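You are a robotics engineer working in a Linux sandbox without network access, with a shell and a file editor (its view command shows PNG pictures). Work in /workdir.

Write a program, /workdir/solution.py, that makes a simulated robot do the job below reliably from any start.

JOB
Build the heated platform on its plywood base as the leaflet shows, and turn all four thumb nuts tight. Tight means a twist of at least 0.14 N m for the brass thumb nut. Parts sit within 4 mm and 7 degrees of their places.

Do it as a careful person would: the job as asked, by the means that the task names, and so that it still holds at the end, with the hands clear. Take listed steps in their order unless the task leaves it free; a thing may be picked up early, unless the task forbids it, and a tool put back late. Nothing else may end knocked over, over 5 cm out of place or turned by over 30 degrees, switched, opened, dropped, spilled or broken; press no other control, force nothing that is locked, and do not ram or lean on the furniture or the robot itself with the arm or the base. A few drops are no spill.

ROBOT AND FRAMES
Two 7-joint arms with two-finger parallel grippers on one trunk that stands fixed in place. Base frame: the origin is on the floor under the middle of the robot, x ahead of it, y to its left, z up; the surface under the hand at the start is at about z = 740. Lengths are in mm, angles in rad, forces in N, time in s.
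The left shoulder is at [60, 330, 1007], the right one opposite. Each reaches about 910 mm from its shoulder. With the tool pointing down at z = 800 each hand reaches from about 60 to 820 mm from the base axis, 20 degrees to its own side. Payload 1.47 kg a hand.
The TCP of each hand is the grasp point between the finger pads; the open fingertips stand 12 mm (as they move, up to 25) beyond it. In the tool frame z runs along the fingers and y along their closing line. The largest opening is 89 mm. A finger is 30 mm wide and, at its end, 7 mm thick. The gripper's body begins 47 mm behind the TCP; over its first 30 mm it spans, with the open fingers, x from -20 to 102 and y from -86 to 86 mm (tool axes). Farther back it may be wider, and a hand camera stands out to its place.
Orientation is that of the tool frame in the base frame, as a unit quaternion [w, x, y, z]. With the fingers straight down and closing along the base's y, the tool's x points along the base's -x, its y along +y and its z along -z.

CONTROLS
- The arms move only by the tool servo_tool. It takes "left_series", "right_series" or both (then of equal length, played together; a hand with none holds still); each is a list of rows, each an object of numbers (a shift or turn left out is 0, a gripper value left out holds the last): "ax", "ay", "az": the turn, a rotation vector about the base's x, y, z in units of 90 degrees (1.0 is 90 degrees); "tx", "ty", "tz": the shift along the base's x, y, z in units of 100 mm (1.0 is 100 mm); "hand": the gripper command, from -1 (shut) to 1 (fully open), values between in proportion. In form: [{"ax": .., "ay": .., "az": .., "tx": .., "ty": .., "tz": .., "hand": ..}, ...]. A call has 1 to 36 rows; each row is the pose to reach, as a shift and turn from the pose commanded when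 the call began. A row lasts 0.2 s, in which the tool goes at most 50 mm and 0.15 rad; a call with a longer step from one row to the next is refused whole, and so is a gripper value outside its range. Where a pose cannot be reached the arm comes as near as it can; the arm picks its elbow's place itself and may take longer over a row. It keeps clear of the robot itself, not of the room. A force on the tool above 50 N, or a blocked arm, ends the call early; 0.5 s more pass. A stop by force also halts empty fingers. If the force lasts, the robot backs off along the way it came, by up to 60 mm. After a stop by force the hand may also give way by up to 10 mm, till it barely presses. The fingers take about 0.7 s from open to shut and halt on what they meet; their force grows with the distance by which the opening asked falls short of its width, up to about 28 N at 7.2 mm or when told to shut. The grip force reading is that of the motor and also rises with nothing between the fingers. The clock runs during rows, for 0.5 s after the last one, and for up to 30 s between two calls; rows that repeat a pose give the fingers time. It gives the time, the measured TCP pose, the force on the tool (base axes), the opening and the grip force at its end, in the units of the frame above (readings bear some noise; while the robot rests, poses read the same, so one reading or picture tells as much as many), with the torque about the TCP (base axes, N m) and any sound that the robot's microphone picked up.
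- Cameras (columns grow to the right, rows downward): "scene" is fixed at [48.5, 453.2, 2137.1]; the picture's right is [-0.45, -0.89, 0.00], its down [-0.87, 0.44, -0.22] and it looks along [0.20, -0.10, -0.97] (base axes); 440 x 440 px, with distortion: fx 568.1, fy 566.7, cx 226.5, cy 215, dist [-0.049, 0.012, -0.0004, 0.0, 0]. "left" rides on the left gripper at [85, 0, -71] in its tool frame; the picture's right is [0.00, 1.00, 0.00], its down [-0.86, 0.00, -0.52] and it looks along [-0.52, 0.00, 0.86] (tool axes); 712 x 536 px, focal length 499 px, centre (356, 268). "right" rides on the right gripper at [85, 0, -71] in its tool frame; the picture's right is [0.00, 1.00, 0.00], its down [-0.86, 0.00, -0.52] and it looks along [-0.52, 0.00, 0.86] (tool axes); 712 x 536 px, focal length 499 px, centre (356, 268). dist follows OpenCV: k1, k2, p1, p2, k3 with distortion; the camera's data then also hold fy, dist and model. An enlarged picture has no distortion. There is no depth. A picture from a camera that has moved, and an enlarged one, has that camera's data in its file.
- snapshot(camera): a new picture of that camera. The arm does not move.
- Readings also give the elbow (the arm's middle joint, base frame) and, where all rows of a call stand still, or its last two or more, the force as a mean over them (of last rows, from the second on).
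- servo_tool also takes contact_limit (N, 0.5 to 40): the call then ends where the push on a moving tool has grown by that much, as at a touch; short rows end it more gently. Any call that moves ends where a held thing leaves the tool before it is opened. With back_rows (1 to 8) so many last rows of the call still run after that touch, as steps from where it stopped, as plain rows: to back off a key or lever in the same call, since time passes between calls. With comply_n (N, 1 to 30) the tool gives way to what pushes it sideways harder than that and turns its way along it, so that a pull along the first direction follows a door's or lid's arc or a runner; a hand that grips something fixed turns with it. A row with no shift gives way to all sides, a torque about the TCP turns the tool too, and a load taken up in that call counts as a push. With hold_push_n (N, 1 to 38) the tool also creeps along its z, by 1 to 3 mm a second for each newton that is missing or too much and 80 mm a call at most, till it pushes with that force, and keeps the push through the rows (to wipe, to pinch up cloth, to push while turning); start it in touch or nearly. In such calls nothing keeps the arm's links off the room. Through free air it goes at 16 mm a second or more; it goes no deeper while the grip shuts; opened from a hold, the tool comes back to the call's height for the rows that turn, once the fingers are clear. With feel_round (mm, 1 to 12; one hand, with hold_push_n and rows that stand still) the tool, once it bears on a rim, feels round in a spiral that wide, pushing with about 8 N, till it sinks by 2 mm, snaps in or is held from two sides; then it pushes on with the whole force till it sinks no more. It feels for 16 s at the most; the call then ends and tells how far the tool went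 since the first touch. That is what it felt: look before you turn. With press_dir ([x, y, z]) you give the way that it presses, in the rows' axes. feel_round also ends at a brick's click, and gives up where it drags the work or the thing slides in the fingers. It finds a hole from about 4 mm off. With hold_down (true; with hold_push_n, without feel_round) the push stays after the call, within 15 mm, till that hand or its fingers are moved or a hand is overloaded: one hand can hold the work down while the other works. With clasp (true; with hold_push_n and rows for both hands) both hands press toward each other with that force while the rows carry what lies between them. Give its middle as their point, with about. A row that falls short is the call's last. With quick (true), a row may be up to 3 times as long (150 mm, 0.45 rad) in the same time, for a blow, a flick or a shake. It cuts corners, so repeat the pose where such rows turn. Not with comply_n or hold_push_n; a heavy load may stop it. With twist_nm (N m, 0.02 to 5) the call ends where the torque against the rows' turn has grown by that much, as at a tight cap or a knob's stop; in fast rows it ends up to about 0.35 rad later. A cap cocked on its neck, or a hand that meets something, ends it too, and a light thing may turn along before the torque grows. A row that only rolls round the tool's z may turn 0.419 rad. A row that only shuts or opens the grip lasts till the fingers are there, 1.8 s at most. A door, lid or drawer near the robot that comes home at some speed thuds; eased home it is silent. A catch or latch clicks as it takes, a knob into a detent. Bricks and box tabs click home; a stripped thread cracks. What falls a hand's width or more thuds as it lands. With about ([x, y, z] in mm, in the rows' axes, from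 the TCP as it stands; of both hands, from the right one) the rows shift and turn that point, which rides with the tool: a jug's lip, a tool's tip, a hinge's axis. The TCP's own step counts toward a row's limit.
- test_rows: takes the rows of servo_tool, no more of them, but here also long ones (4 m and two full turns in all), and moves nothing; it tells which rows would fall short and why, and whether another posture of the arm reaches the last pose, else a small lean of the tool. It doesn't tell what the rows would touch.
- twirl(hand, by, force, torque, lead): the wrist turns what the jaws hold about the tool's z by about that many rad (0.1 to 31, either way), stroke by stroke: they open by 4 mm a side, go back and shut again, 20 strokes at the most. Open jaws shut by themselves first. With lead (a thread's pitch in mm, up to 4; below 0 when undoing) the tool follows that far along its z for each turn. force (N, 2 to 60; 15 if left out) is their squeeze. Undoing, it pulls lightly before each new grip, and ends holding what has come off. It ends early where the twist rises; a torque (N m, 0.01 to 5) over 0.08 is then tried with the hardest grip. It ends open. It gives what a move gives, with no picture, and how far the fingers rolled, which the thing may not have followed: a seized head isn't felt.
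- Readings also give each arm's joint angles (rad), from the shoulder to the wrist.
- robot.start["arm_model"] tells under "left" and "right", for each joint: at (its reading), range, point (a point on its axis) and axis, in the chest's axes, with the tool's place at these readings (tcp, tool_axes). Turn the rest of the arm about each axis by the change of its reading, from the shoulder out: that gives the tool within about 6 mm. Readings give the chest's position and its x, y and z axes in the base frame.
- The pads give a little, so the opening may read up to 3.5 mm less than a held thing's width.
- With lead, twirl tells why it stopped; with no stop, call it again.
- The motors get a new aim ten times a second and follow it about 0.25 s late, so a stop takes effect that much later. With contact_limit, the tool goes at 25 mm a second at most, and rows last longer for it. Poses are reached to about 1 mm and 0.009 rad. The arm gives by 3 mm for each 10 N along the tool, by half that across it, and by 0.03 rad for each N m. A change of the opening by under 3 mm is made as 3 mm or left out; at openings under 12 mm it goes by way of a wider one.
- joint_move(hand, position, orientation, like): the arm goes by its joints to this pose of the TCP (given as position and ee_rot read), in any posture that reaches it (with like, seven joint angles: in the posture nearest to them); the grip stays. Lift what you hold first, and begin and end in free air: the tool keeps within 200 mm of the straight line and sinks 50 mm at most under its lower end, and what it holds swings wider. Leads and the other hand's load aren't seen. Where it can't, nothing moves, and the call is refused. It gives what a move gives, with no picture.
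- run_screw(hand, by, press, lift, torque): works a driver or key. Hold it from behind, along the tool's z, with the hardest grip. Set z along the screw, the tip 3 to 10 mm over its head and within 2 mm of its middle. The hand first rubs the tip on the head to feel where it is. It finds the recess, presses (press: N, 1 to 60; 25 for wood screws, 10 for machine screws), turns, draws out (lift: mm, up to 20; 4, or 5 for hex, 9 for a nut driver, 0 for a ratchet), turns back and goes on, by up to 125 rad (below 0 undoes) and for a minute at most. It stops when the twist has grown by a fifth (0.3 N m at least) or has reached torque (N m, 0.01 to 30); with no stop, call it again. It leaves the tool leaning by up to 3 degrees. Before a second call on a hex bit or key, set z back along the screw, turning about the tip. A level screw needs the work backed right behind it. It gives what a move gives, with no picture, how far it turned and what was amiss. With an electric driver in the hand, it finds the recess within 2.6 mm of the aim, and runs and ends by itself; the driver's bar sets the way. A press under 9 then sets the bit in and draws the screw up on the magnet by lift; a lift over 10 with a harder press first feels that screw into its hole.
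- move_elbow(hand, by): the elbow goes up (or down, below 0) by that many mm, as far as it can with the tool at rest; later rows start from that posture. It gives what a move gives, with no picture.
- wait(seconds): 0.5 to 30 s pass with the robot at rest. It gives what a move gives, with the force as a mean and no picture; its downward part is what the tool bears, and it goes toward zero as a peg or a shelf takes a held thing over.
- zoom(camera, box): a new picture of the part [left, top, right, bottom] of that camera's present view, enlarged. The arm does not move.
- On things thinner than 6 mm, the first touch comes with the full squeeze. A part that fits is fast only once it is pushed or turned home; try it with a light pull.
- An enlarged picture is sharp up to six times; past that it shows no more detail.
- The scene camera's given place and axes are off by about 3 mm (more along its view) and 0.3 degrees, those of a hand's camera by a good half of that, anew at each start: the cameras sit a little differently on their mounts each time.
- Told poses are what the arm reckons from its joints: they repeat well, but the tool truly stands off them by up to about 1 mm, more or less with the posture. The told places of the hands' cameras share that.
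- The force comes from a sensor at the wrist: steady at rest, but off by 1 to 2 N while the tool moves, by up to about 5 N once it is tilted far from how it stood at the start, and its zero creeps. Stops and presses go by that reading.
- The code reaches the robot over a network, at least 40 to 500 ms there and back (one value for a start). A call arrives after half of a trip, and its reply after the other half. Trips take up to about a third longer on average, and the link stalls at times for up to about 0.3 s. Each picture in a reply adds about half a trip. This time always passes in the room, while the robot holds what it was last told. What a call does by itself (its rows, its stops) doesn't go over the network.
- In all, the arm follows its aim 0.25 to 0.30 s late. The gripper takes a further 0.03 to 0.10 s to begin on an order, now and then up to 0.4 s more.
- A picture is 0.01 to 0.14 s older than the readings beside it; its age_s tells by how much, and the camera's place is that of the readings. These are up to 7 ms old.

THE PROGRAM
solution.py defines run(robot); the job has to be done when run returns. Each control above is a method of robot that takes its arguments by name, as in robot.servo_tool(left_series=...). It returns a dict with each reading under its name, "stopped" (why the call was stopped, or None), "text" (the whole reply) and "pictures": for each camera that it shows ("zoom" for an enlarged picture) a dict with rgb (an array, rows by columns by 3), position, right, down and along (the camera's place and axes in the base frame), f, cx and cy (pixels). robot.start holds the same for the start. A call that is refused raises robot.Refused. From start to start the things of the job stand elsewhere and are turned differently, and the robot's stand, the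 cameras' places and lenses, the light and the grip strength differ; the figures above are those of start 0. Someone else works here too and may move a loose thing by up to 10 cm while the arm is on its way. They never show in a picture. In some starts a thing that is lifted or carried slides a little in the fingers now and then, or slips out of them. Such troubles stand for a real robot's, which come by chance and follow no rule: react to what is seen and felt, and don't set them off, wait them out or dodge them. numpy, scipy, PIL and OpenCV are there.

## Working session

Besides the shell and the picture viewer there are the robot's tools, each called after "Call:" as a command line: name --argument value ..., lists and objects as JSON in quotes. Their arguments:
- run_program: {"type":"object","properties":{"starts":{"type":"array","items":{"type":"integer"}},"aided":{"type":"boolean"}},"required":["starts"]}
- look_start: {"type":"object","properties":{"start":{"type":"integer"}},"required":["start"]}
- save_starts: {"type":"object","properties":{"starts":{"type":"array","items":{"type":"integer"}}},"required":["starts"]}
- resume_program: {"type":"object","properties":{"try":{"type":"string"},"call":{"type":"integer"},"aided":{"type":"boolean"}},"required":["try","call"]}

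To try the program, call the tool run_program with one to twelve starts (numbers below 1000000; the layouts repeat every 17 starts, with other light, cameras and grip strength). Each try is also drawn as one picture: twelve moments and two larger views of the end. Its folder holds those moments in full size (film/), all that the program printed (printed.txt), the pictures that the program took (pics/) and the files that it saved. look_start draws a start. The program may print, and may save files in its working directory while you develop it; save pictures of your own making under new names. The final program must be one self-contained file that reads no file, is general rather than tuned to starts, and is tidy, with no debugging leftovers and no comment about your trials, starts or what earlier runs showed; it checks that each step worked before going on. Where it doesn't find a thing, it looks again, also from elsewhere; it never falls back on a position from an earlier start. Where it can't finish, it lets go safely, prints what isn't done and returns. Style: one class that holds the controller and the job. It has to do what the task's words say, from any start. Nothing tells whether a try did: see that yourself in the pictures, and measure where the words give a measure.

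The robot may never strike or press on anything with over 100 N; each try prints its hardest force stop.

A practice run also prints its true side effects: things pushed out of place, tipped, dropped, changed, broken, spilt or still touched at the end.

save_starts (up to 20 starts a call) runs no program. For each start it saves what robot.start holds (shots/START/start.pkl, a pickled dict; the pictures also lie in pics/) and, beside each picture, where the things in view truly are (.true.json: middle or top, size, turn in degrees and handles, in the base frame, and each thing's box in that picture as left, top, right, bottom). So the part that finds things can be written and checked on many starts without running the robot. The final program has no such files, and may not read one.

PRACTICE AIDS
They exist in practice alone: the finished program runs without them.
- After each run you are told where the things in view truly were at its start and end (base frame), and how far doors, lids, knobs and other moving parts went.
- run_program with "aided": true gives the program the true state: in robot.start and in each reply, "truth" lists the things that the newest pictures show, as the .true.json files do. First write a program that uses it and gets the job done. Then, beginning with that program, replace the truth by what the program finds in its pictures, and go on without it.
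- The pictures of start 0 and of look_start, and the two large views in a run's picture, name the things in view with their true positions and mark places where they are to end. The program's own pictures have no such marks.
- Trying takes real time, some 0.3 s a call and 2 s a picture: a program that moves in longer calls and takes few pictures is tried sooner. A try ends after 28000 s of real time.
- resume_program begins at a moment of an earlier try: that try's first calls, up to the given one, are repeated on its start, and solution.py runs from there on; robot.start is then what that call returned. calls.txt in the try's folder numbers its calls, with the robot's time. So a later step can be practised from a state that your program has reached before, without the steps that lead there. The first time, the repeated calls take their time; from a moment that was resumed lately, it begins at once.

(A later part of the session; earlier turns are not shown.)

View /workdir/tmp/m1.png

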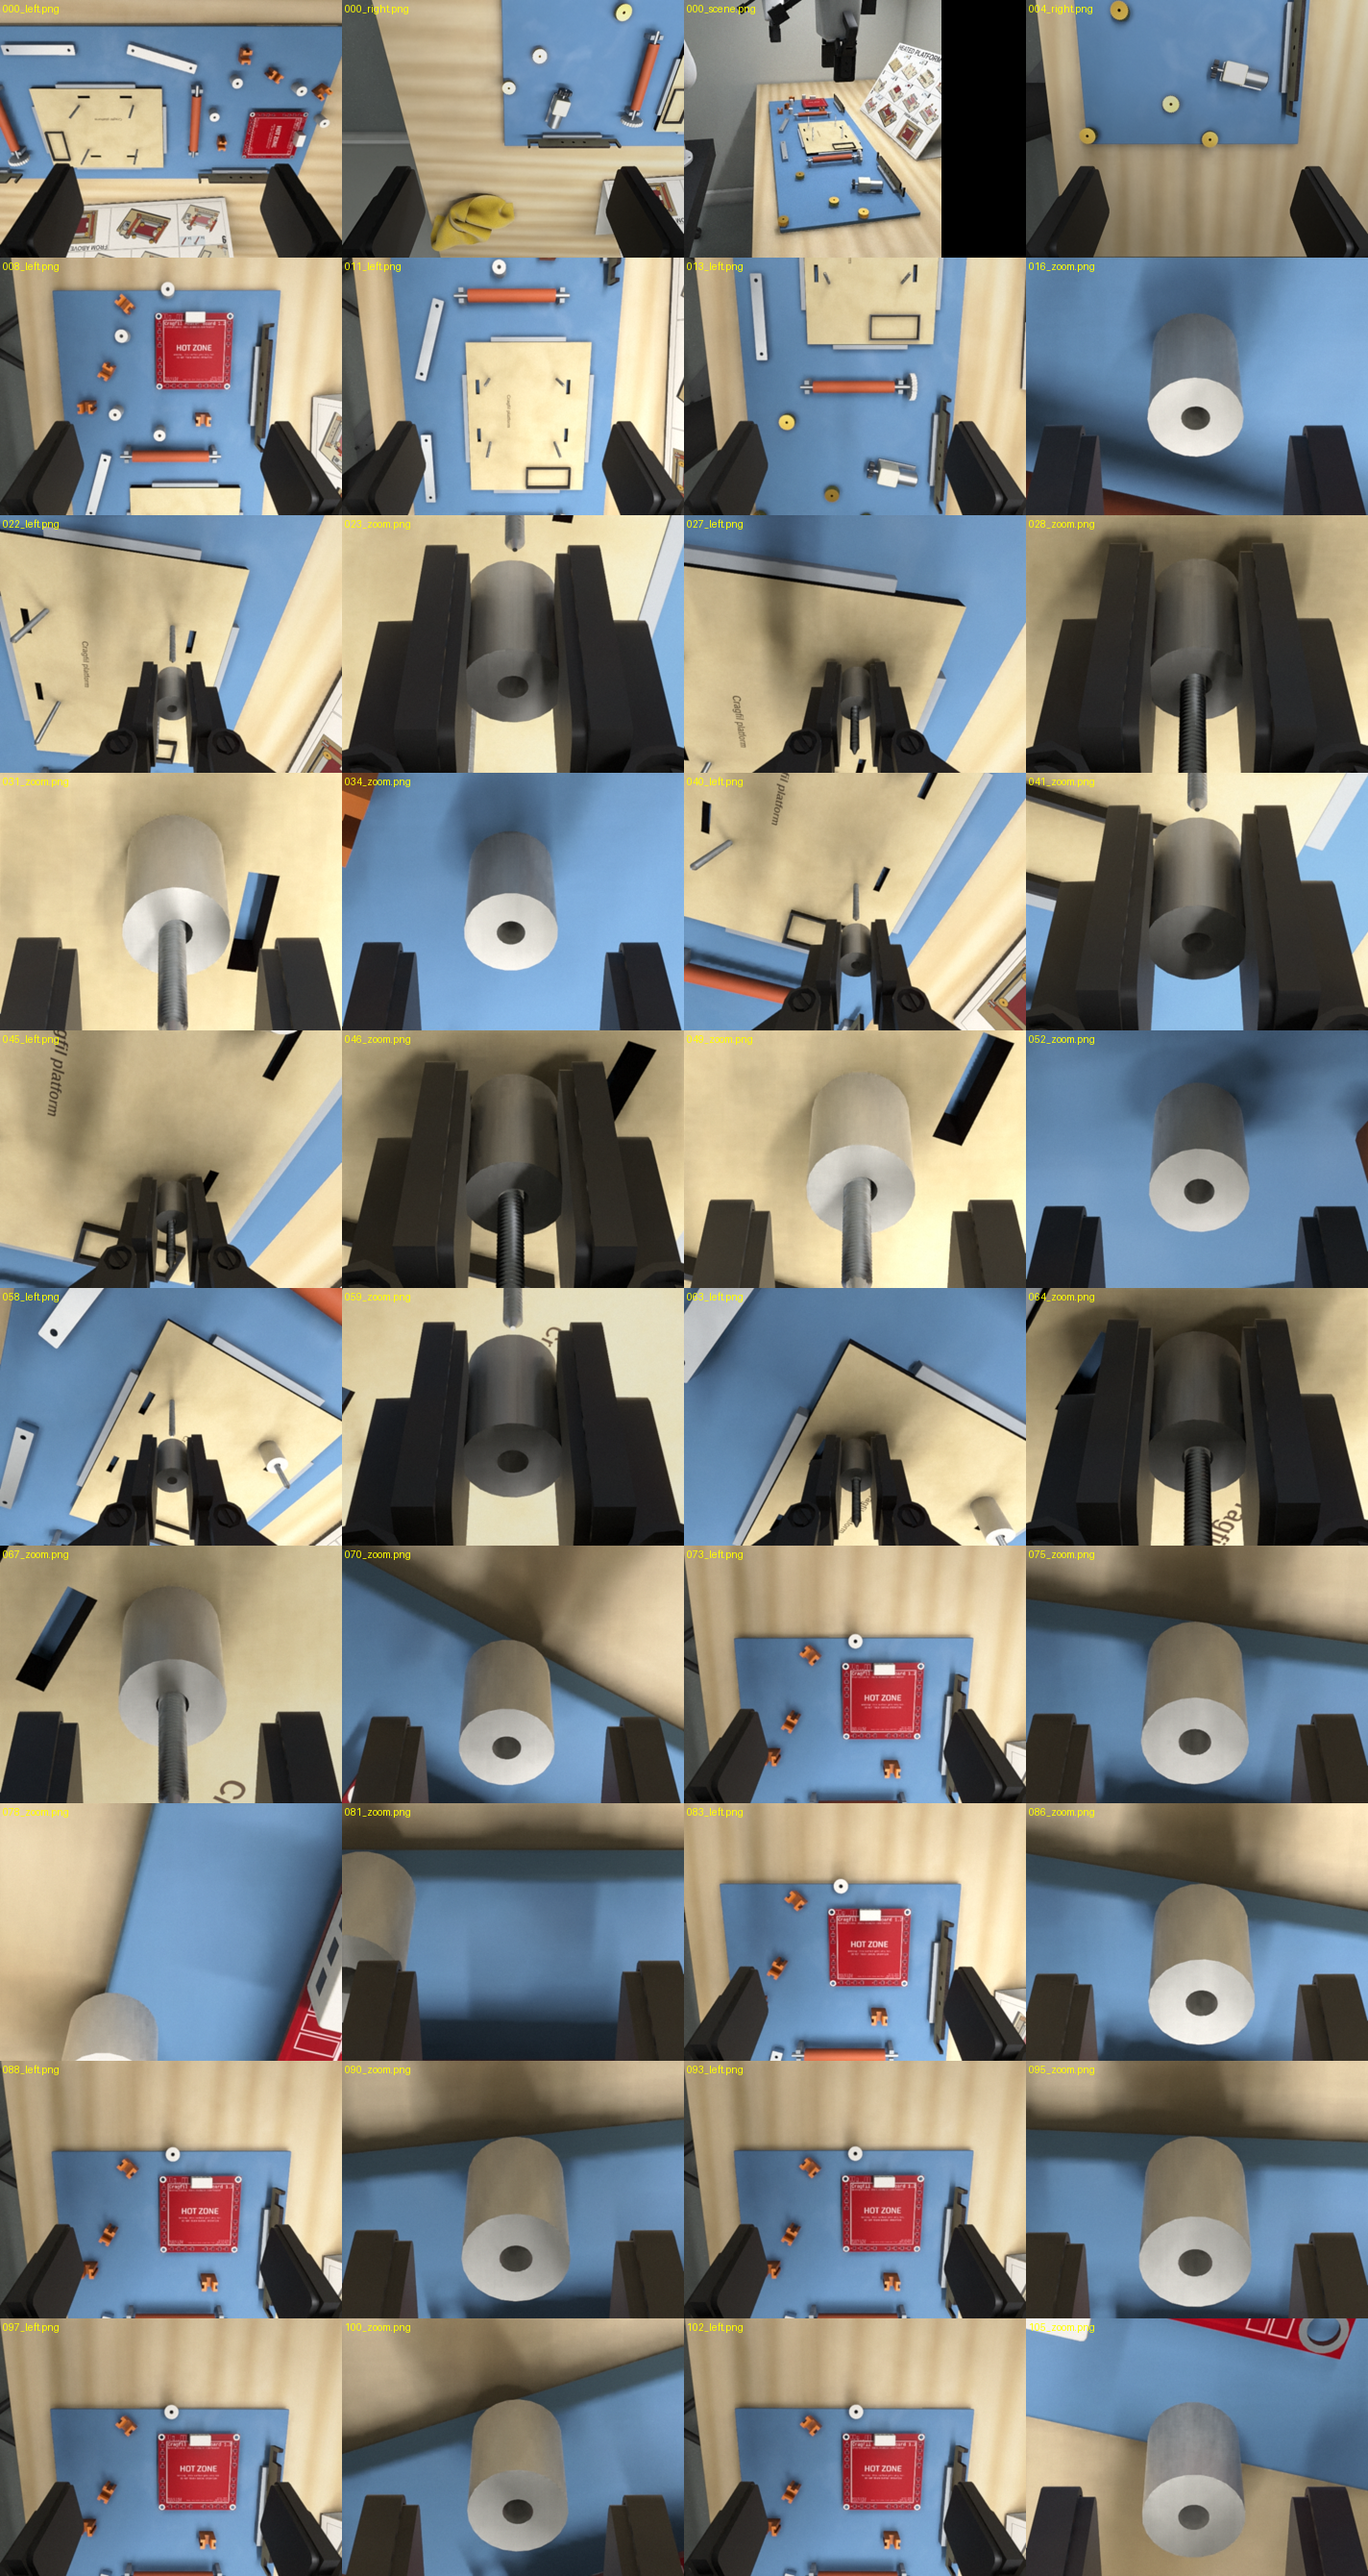

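```bash
cd /workdir && cat src/e_find.py
```

```text
# ---------------------------------------------------------------------------------------------------- finding things

LEVEL = (0.2, 1e-4, 1e-4)                    # the spread of a fit's height and tilt for what stands on the table
LYING = (3, 3, 0.5, 0.004, 0.004, 0.1)       # the whole spread for a part that keeps its height and tilt
LEANING = (4, 4, 6, 0.15, 0.15, 0.15)        # for one that may lean
PROPPED = (4, 4, 0.7, 0.15, 0.15, 0.15)      # for one that may lean, at a known height
SEATED = (0.5, 0.5, 1.5, 0.03, 0.03, 0.03)   # and for one in its seat


def reddish(colours):
    return (colours[..., 0] > 1.42 * colours[..., 1] + 3) & (colours[..., 0] > 1.7 * colours[..., 2])


def bluish(colours):
    return (colours[..., 2] > 1.25 * colours[..., 0] + 8) & (colours[..., 1] > colours[..., 0])


def find_mat(view):
    """The pose of the middle of the blue mat's top, and the share of it that shows."""
    xs, ys = np.arange(0, 1100, 10.0), np.arange(-800, 1200, 10.0)
    grid = lattice(xs, ys, [MAT_TOP])
    blue = (shows(view, grid) & bluish(colours_at(view, grid))).reshape(len(xs), len(ys)).astype(np.float32)
    cells, best = lattice(np.arange(-450, 451, 10), np.arange(-450, 451, 10), [0]), []
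    for yaw in np.radians(np.arange(-45, 46)):
        beyond = (np.abs(apply(spin(Z, -yaw), cells)[:, :2]) - MAT_HALF).max(1).reshape(91, 91)
        kernel = np.clip(-beyond / 5, -1, 1) * (beyond < 30)
        score = cv2.filter2D(blue, -1, kernel / kernel.clip(0).sum(), borderType=cv2.BORDER_CONSTANT)
        i, j = np.unravel_index(score.argmax(), score.shape)
        best.append((score[i, j], xs[i], ys[j], yaw))
    share, x, y, yaw = max(best)
    return pose((x, y, MAT_TOP), Z * yaw), share


def shifts_within(reach, step, heights=(0,)):
    return lattice(spaced(-reach, reach, step), spaced(-reach, reach, step), heights)


def turns_within(where, reach, step, about=np.zeros(3), axis=Z):
    """The pose under a range of turns about an axis through one of its points."""
    return [turned_about(where, apply(where, about), axis * angle) for angle in spaced(-reach, reach, step)]


def true_camera(views):
    """How the camera truly sits in the tool's frame, from its views of the open fingers."""
    shape, views = fingers(FULL_OPENING), [seen_from(view, CAMERA) for view in views]
    for view in views:
        view.screens = []
    shifts = shifts_within(4, 1, spaced(-7, 7, 1)) @ CAMERA[:3, :3].T
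    guess = search(views[0], shape, [np.eye(4)], shifts, 0.8, ())[0][1]
    where, _ = fit(views, shape, guess, (2, 2, 3, 0.004, 0.004, 0.004), axes=CAMERA, mean=np.eye(4))
    return inv(where) @ CAMERA


def true_gains(views, mat):
    """The gains that give the mat its usual colour in a camera's views."""
    points = apply(mat, lattice(*(spaced(-h, h, 10) for h in MAT_HALF - 20), [0]))
    colours = np.vstack([colours_at(view, points[shows(view, points)]) for view in views])
    colours = colours[colours[:, 2] > 1.1 * colours[:, 0]]
    return MAT_COLOUR / np.median(colours, 0) if len(colours) > 30 else 1


def find_leaflet(view, mat):
    """The pose of the leaflet, which stands behind the mat and leans back."""
    guesses = turns_within(mat @ pose((260, 0, TABLE - MAT_TOP)) @ spin(Y, LEAFLET_LEAN), 0.2, 0.02)
    shifts = lattice(spaced(-90, 90, 6), spaced(-240, 240, 6), [0]) @ mat[:3, :3].T
    return max(search(view, LEAFLET, guesses, shifts, 6, ()), key=lambda f: f[0], default=(0, guesses[10]))[1]


def find_base(view, mat):
    """The rough pose of the plywood base, which lies about the middle of the mat."""
    return search(view, BASE, turns_within(mat @ pose((0, 0, 9)), PI, 0.04), shifts_within(70, 5), 5)[0][1]


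def cover(view, solids):
    """A mask of where the solids lie in the picture."""
    mask = np.zeros(view.rgb.shape[:2], np.uint8)
    for shape, where, *_ in solids:
        for corners in corner_sets(shape):
            pixels = np.clip(project(view, apply(where, corners)), -9999, 9999)
            cv2.fillConvexPoly(mask, cv2.convexHull(pixels.astype(np.int32)), 1)
    return mask


def grown(mask, pixels, operation=cv2.MORPH_DILATE):
    return cv2.morphologyEx(mask, operation, cv2.getStructuringElement(cv2.MORPH_ELLIPSE, (2 * int(pixels) + 1,) * 2))


def scale_on_mat(view):
    return scale_at(view, on_plane(view, view.size / 2, MAT_TOP))


def filled(mask):
    """A mask of each blob, without its holes."""
    return [cv2.drawContours(np.zeros_like(mask), [outline], 0, 1, -1)
            for outline in cv2.findContours(mask, cv2.RETR_EXTERNAL, cv2.CHAIN_APPROX_NONE)[0] if len(outline) > 12]


def outlines(view, solids):
    """A mask of the solids' edges."""
    mask = np.zeros(view.rgb.shape[:2], np.uint8)
    for shape, where in solids:
        for point, way in zip(apply(where, shape.points), 2.5 * shape.tangents @ where[:3, :3].T):
            if (point - view.eye) @ view.camera[:3, 2] > 30:
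                cv2.line(mask, *map(tuple, project(view, [point - way, point + way]).astype(int)), 1)
    return mask


def muted(view, solids, flats):
    """The same view, in which a search gives little weight to the solids and to the edges of the flats."""
    explained = grown(cover(view, solids) | outlines(view, flats), 1 + 1.5 * scale_on_mat(view))
    return changed(view, explained=explained.astype(np.float32))


def merged(view, patches, reach):
    """The patches, widened by reach so that the pieces of one thing join up."""
    apart = cv2.distanceTransform(np.uint8(sum(patches, np.zeros(view.rgb.shape[:2])) == 0), cv2.DIST_L2, 3)
    return filled(np.uint8(apart < reach * scale_on_mat(view)))


def strange_patches(view, solids, board, mat):
    """Masks of the patches near the mat whose edges or colour nothing known explains."""
    scale = scale_on_mat(view)
    blur = max(1.0, round(scale / 2))
    slope = blur * np.sqrt(sum(np.sum(np.square(cv2.Scharr(smoothed(view, blur), cv2.CV_32F, *d) / 16), 2)
                               for d in ((1, 0), (0, 1))))
    bare = grown(cover(view, [(box(*np.outer(MAT_HALF, SIDES), (0, 0)), mat)]), 1.5 * scale, cv2.MORPH_ERODE)
    bare = bare > grown(cover(view, [(BOARD, board)]), 2 * scale)
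    odd = (slope > 22) | (bare & ~bluish(view.rgb)) | (reddish(view.rgb) & (view.rgb[..., 0] > 130))
    rows, columns = np.nonzero(odd & (grown(cover(view, [*solids, *view.screens]), 1 + 2.5 * scale) == 0))
    x, y, _ = apply(inv(mat), on_plane(view, np.c_[columns, rows], TABLE)).T
    near = (x > -MAT_HALF[0] - 42) & (x < MAT_HALF[0] + 130) & (np.abs(y) < MAT_HALF[1] + 130)
    busy = np.zeros(odd.shape, np.uint8)
    busy[rows[near], columns[near]] = 1
    rims = grown(outlines(view, [(MAT, mat), (BOARD, board)]), 1 + 2 * scale)
    busy &= 1 - rims | grown(grown(busy & 1 - rims, 0.5 * scale, cv2.MORPH_OPEN), 7 * scale)
    busy = sum(filled(grown(busy, 5 * scale, cv2.MORPH_CLOSE)), np.zeros_like(busy))
    return [patch for patch in filled(grown(busy, 2.7 * scale, cv2.MORPH_OPEN)) if patch.sum() > 40 * scale ** 2]


def patches_on_heater(view, heater, solids):
    """Masks of what hides the heater's red face, apart from its print and the solids."""
    scale = scale_on_mat(view)
    bare = cover(view, [(HEATER_FACE, heater)]) > grown(cover(view, [*solids, *view.screens]), 2 * scale)
    return filled(grown(np.uint8(bare & ~reddish(view.rgb)), 3.5 * scale, cv2.MORPH_OPEN))


def on_floor(kind, turn, points=None):
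    """The pose of a part that is turned so and touches the floor, with its middle over the origin."""
    low = apply(turn, kind.points if points is None else points)[:, 2].min()
    return pose(np.r_[-apply(turn, kind.middle)[:2], -low]) @ turn


def ways_to_rest(kind, stand=True):
    """Each way that a part may lie, the usual one first: what shows of it, and its pose on the floor."""
    ways = [(kind.shape, on_floor(kind, rest)) for rest in kind.rests]
    if stand and kind.stand:
        ways.insert(0, (join(kind.shape, kind.stand), on_floor(kind, np.eye(4), extent_of(kind.stand))))
    return ways


def coincide(kind, a, b):
    return np.median(distance(kind.shape, apply(inv(a) @ b, kind.points))) < 4


def stands_on_axis(kind, where):
    return kind.axis is not None and abs(where[2, :3] @ kind.axis) > 0.98


def settle(views, kind, shape, guess, reach, others):
    """Refines the pose of a part that keeps its height and tilt, and is within reach of the guess."""
    step = max(reach / 4, 0.6)
    swing_reach = 0 if stands_on_axis(kind, guess) else min(1.2 * reach / kind.radius, 0.5)
    found = search(views[0], shape, turns_within(guess, swing_reach, step / kind.radius, kind.middle),
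                   shifts_within(reach, step), step, others)
    if not found:
        return guess, 0.0
    return fit(views, shape, found[0][1], LYING, 1.2 * step + 0.5, others)


def weight_of(view, kind, found, others):
    """How many more edge points a fitted pose explains than chance would."""
    where, share = found
    weight = len(edges_in(view, kind.shape, where, others)[0]) * (share - 0.4)
    return weight if right_colour(view, kind, where, others) else 0.3 * weight


def best_double(view, kind, found, others):
    """Of a fitted pose and those that look much like it, the one that explains the most."""
    where, rivals = found[0], []
    for double in kind.doubles:
        rise = np.diff([apply(p, kind.points)[:, 2].min() for p in (where @ double, where)]) * (abs(where[2, 2]) > 0.99)
        rivals.append(settle([view], kind, kind.shape, shifted(where @ double, rise * Z), 3, others))
    return max([found, *rivals], key=lambda f: weight_of(view, kind, f, others))


def laid(kind, where, eye, height_at):
    """The pose, along the same sight line, in which a part that lies about so would rest on what is under it."""
    for _ in range(3):
        points, middle = apply(where, kind.points[::3]), apply(where, kind.middle)
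        levers = np.c_[np.ones(len(points)), (points - middle)[:, :2]]
        bounds = [(None, None), (-0.3, 0.3), (-0.3, 0.3)]
        rise, slope_x, slope_y = linprog(X, -levers, points[:, 2] - height_at(points), bounds=bounds).x
        where = shifted(turned_about(where, middle, (slope_y, -slope_x, 0)), (eye - middle) * rise / (eye - middle)[2])
    return where


def grounded(kind, where, eye, height_at):
    """The nearest pose along the same sight line in which a part neither floats nor sinks into what is under it."""
    for _ in range(2):
        points, sight = apply(where, kind.points), eye - apply(where, kind.middle)
        least = np.percentile(height_at(points, -1) - points[:, 2], 98)
        most = (height_at(points, 1) - points[:, 2]).max()
        where = shifted(where, sight / sight[2] * np.clip(0, least, most + 0.5))
    return where


def settle_leaning(view, kind, guess, others, height_at):
    """Refines the pose of a part that may lean on something, beginning with the ways in which it could rest there.

    The share that it gives is less than a fit's, as more is free, and less again for a pose in which it would not stay.
    """
    def refined(where):
        where, _ = fit([view], kind.shape, where, LEANING, 2.5 * step, others)
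        return fit([view], kind.shape, grounded(kind, where, view.eye, height_at), PROPPED, 1.5 * step, others)
    levers = np.array([norm(np.delete(kind.points - kind.middle, k, 1), 1).max() for k in range(3)])
    free = 1 if kind.axis is None else 1 - kind.axis
    turns = np.unique(lattice(*np.outer(np.minimum(0.3, 6 / levers) * free, (-1, 0, 1))), axis=0)
    step = max(1.0, kind.radius / 45)
    best, most = refined(guess), 0
    starts = [guess] + [laid(kind, shifted(guess, by), view.eye, height_at) for by in shifts_within(4 * step, 4 * step)]
    guesses = [p for start in starts for p in turns_within(start, 4 / kind.radius, 2 / kind.radius, kind.middle)]
    for reach in (7, 4, 4, 4):
        sight = view.eye - apply(best[0], kind.middle)
        shifts = np.vstack([shifts_within(reach * step, step) + sight * part for part in (-0.025, 0, 0.025)])
        fits = [refined(where) for _, where in search(view, kind.shape, guesses, shifts, step, others)[:5]]
        best = best_double(view, kind, max([best, *fits], key=lambda f: weight_of(view, kind, f, others)), others)
        before, most = most, weight_of(view, kind, best, others)
        if most < 1.04 * before:
            break
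        guesses = [turned_about(best[0], apply(best[0], kind.middle), best[0][:3, :3] @ turn) for turn in turns]
    where, share = best
    falls = apply(laid(kind, where, view.eye, height_at), kind.points) - apply(where, kind.points)
    return where, share - (0.05 if np.abs(falls[:, 2]).max() < 6 or kind.axis is not None else 0.12)


def share_shown(view, shape, where, others):
    return shows(view, apply(where, edges_in_sight(shape, apply(inv(where), view.eye))[0]), others).mean()


def core_of(kind, where):
    """Points a little inside the part."""
    return apply(where, kind.middle + 0.85 * (kind.points[::5] - kind.middle))


def right_colour(view, kind, where, others):
    def share_of(tint, points):
        tinted = tint(colours_at(view, points[shows(view, points, others)]))
        return tinted.mean() if len(tinted) else np.nan
    if kind.pale is not None and not share_of(lambda c: reddish(c) | bluish(c), apply(where, kind.pale)) < 0.4:
        return False
    red = share_of(reddish, core_of(kind, where))
    return red > 0.3 if kind.red else red < 0.8


def likeness(reading, kind, where, share):
    """The share of edges borne out, reduced where the part is hidden or its edges are explained otherwise.

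    It is none for a part that is off its patch or of the wrong colour.
    """
    view, core = reading.view, core_of(kind, where)
    shown = share_shown(view, reading.shape, where, reading.others)
    if shown < 0.4 or not right_colour(view, kind, where, reading.others):
        return 0.0
    if view.explained is not None:
        columns, rows = edges_in(view, kind.shape, where, reading.others)[1].astype(int).T
        share *= min(1, 2 * (1 - view.explained[rows, columns].mean()))
    columns, rows = project(view, core[shows(view, core, reading.others)]).astype(int).T
    return share * shown ** 0.3 * (reading.room[rows, columns].mean() > 0.75)


def readings_of(view, patch, kind, ways, level_at, others):
    """Rough ways to read a patch as a part of this kind: the likeliest ones, and the best for each way to lie."""
    step, scale = max(2.0, kind.radius / 24), scale_on_mat(view)
    red = np.sum(reddish(view.rgb[patch > 0]))
    extent = max(cv2.minAreaRect(cv2.findNonZero(patch))[1]) / scale
    if extent < 0.8 * min(kind.radius, 60) or (red if kind.red else patch.sum() - red) < 30 * scale ** 2:
        return []
    pitch, room = max(int(step * scale), 1), grown(patch, 3 * scale)
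    cells = np.argwhere(room[::pitch, ::pitch])[:, ::-1] * pitch
    found, levels = [], np.unique(level_at(on_plane(view, cells, MAT_TOP + 5)))
    for level, (way, (shape, rest)) in itertools.product(levels, enumerate(ways)):
        places = on_plane(view, cells, level + apply(rest, kind.middle)[2]) * [1, 1, 0]
        places = places[np.any([level_at(places + by) == level for by in shifts_within(0.3 * kind.radius, 99)], 0)]
        if len(places):
            guess = shifted(rest, places.mean(0) + level * Z)
            alike = any(gap(ABOUT_FACE @ rest, rest @ twin)[1] < 0.1 for twin in kind.twins)
            reach = 0 if stands_on_axis(kind, guess) else PI / 2 if alike else PI
            guesses = turns_within(guess, reach, 1.6 * step / kind.radius, kind.middle)
            found += [Record(score=score, view=view, room=room, shape=shape, pose=where, way=way, others=others,
                             reach=(1.7 if kind.big else 1.3) * step)
                      for score, where in search(view, shape, guesses, places - places.mean(0), step)[:2]]
    return leading(found, 6)


def leading(readings, count):
    """So many of the best readings, and the best one of each other way to lie."""
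    ranked = sorted(readings, key=lambda r: -r.score)
    return [r for k, r in enumerate(ranked) if k < count or all(r.way != other.way for other in ranked[:k])]
```

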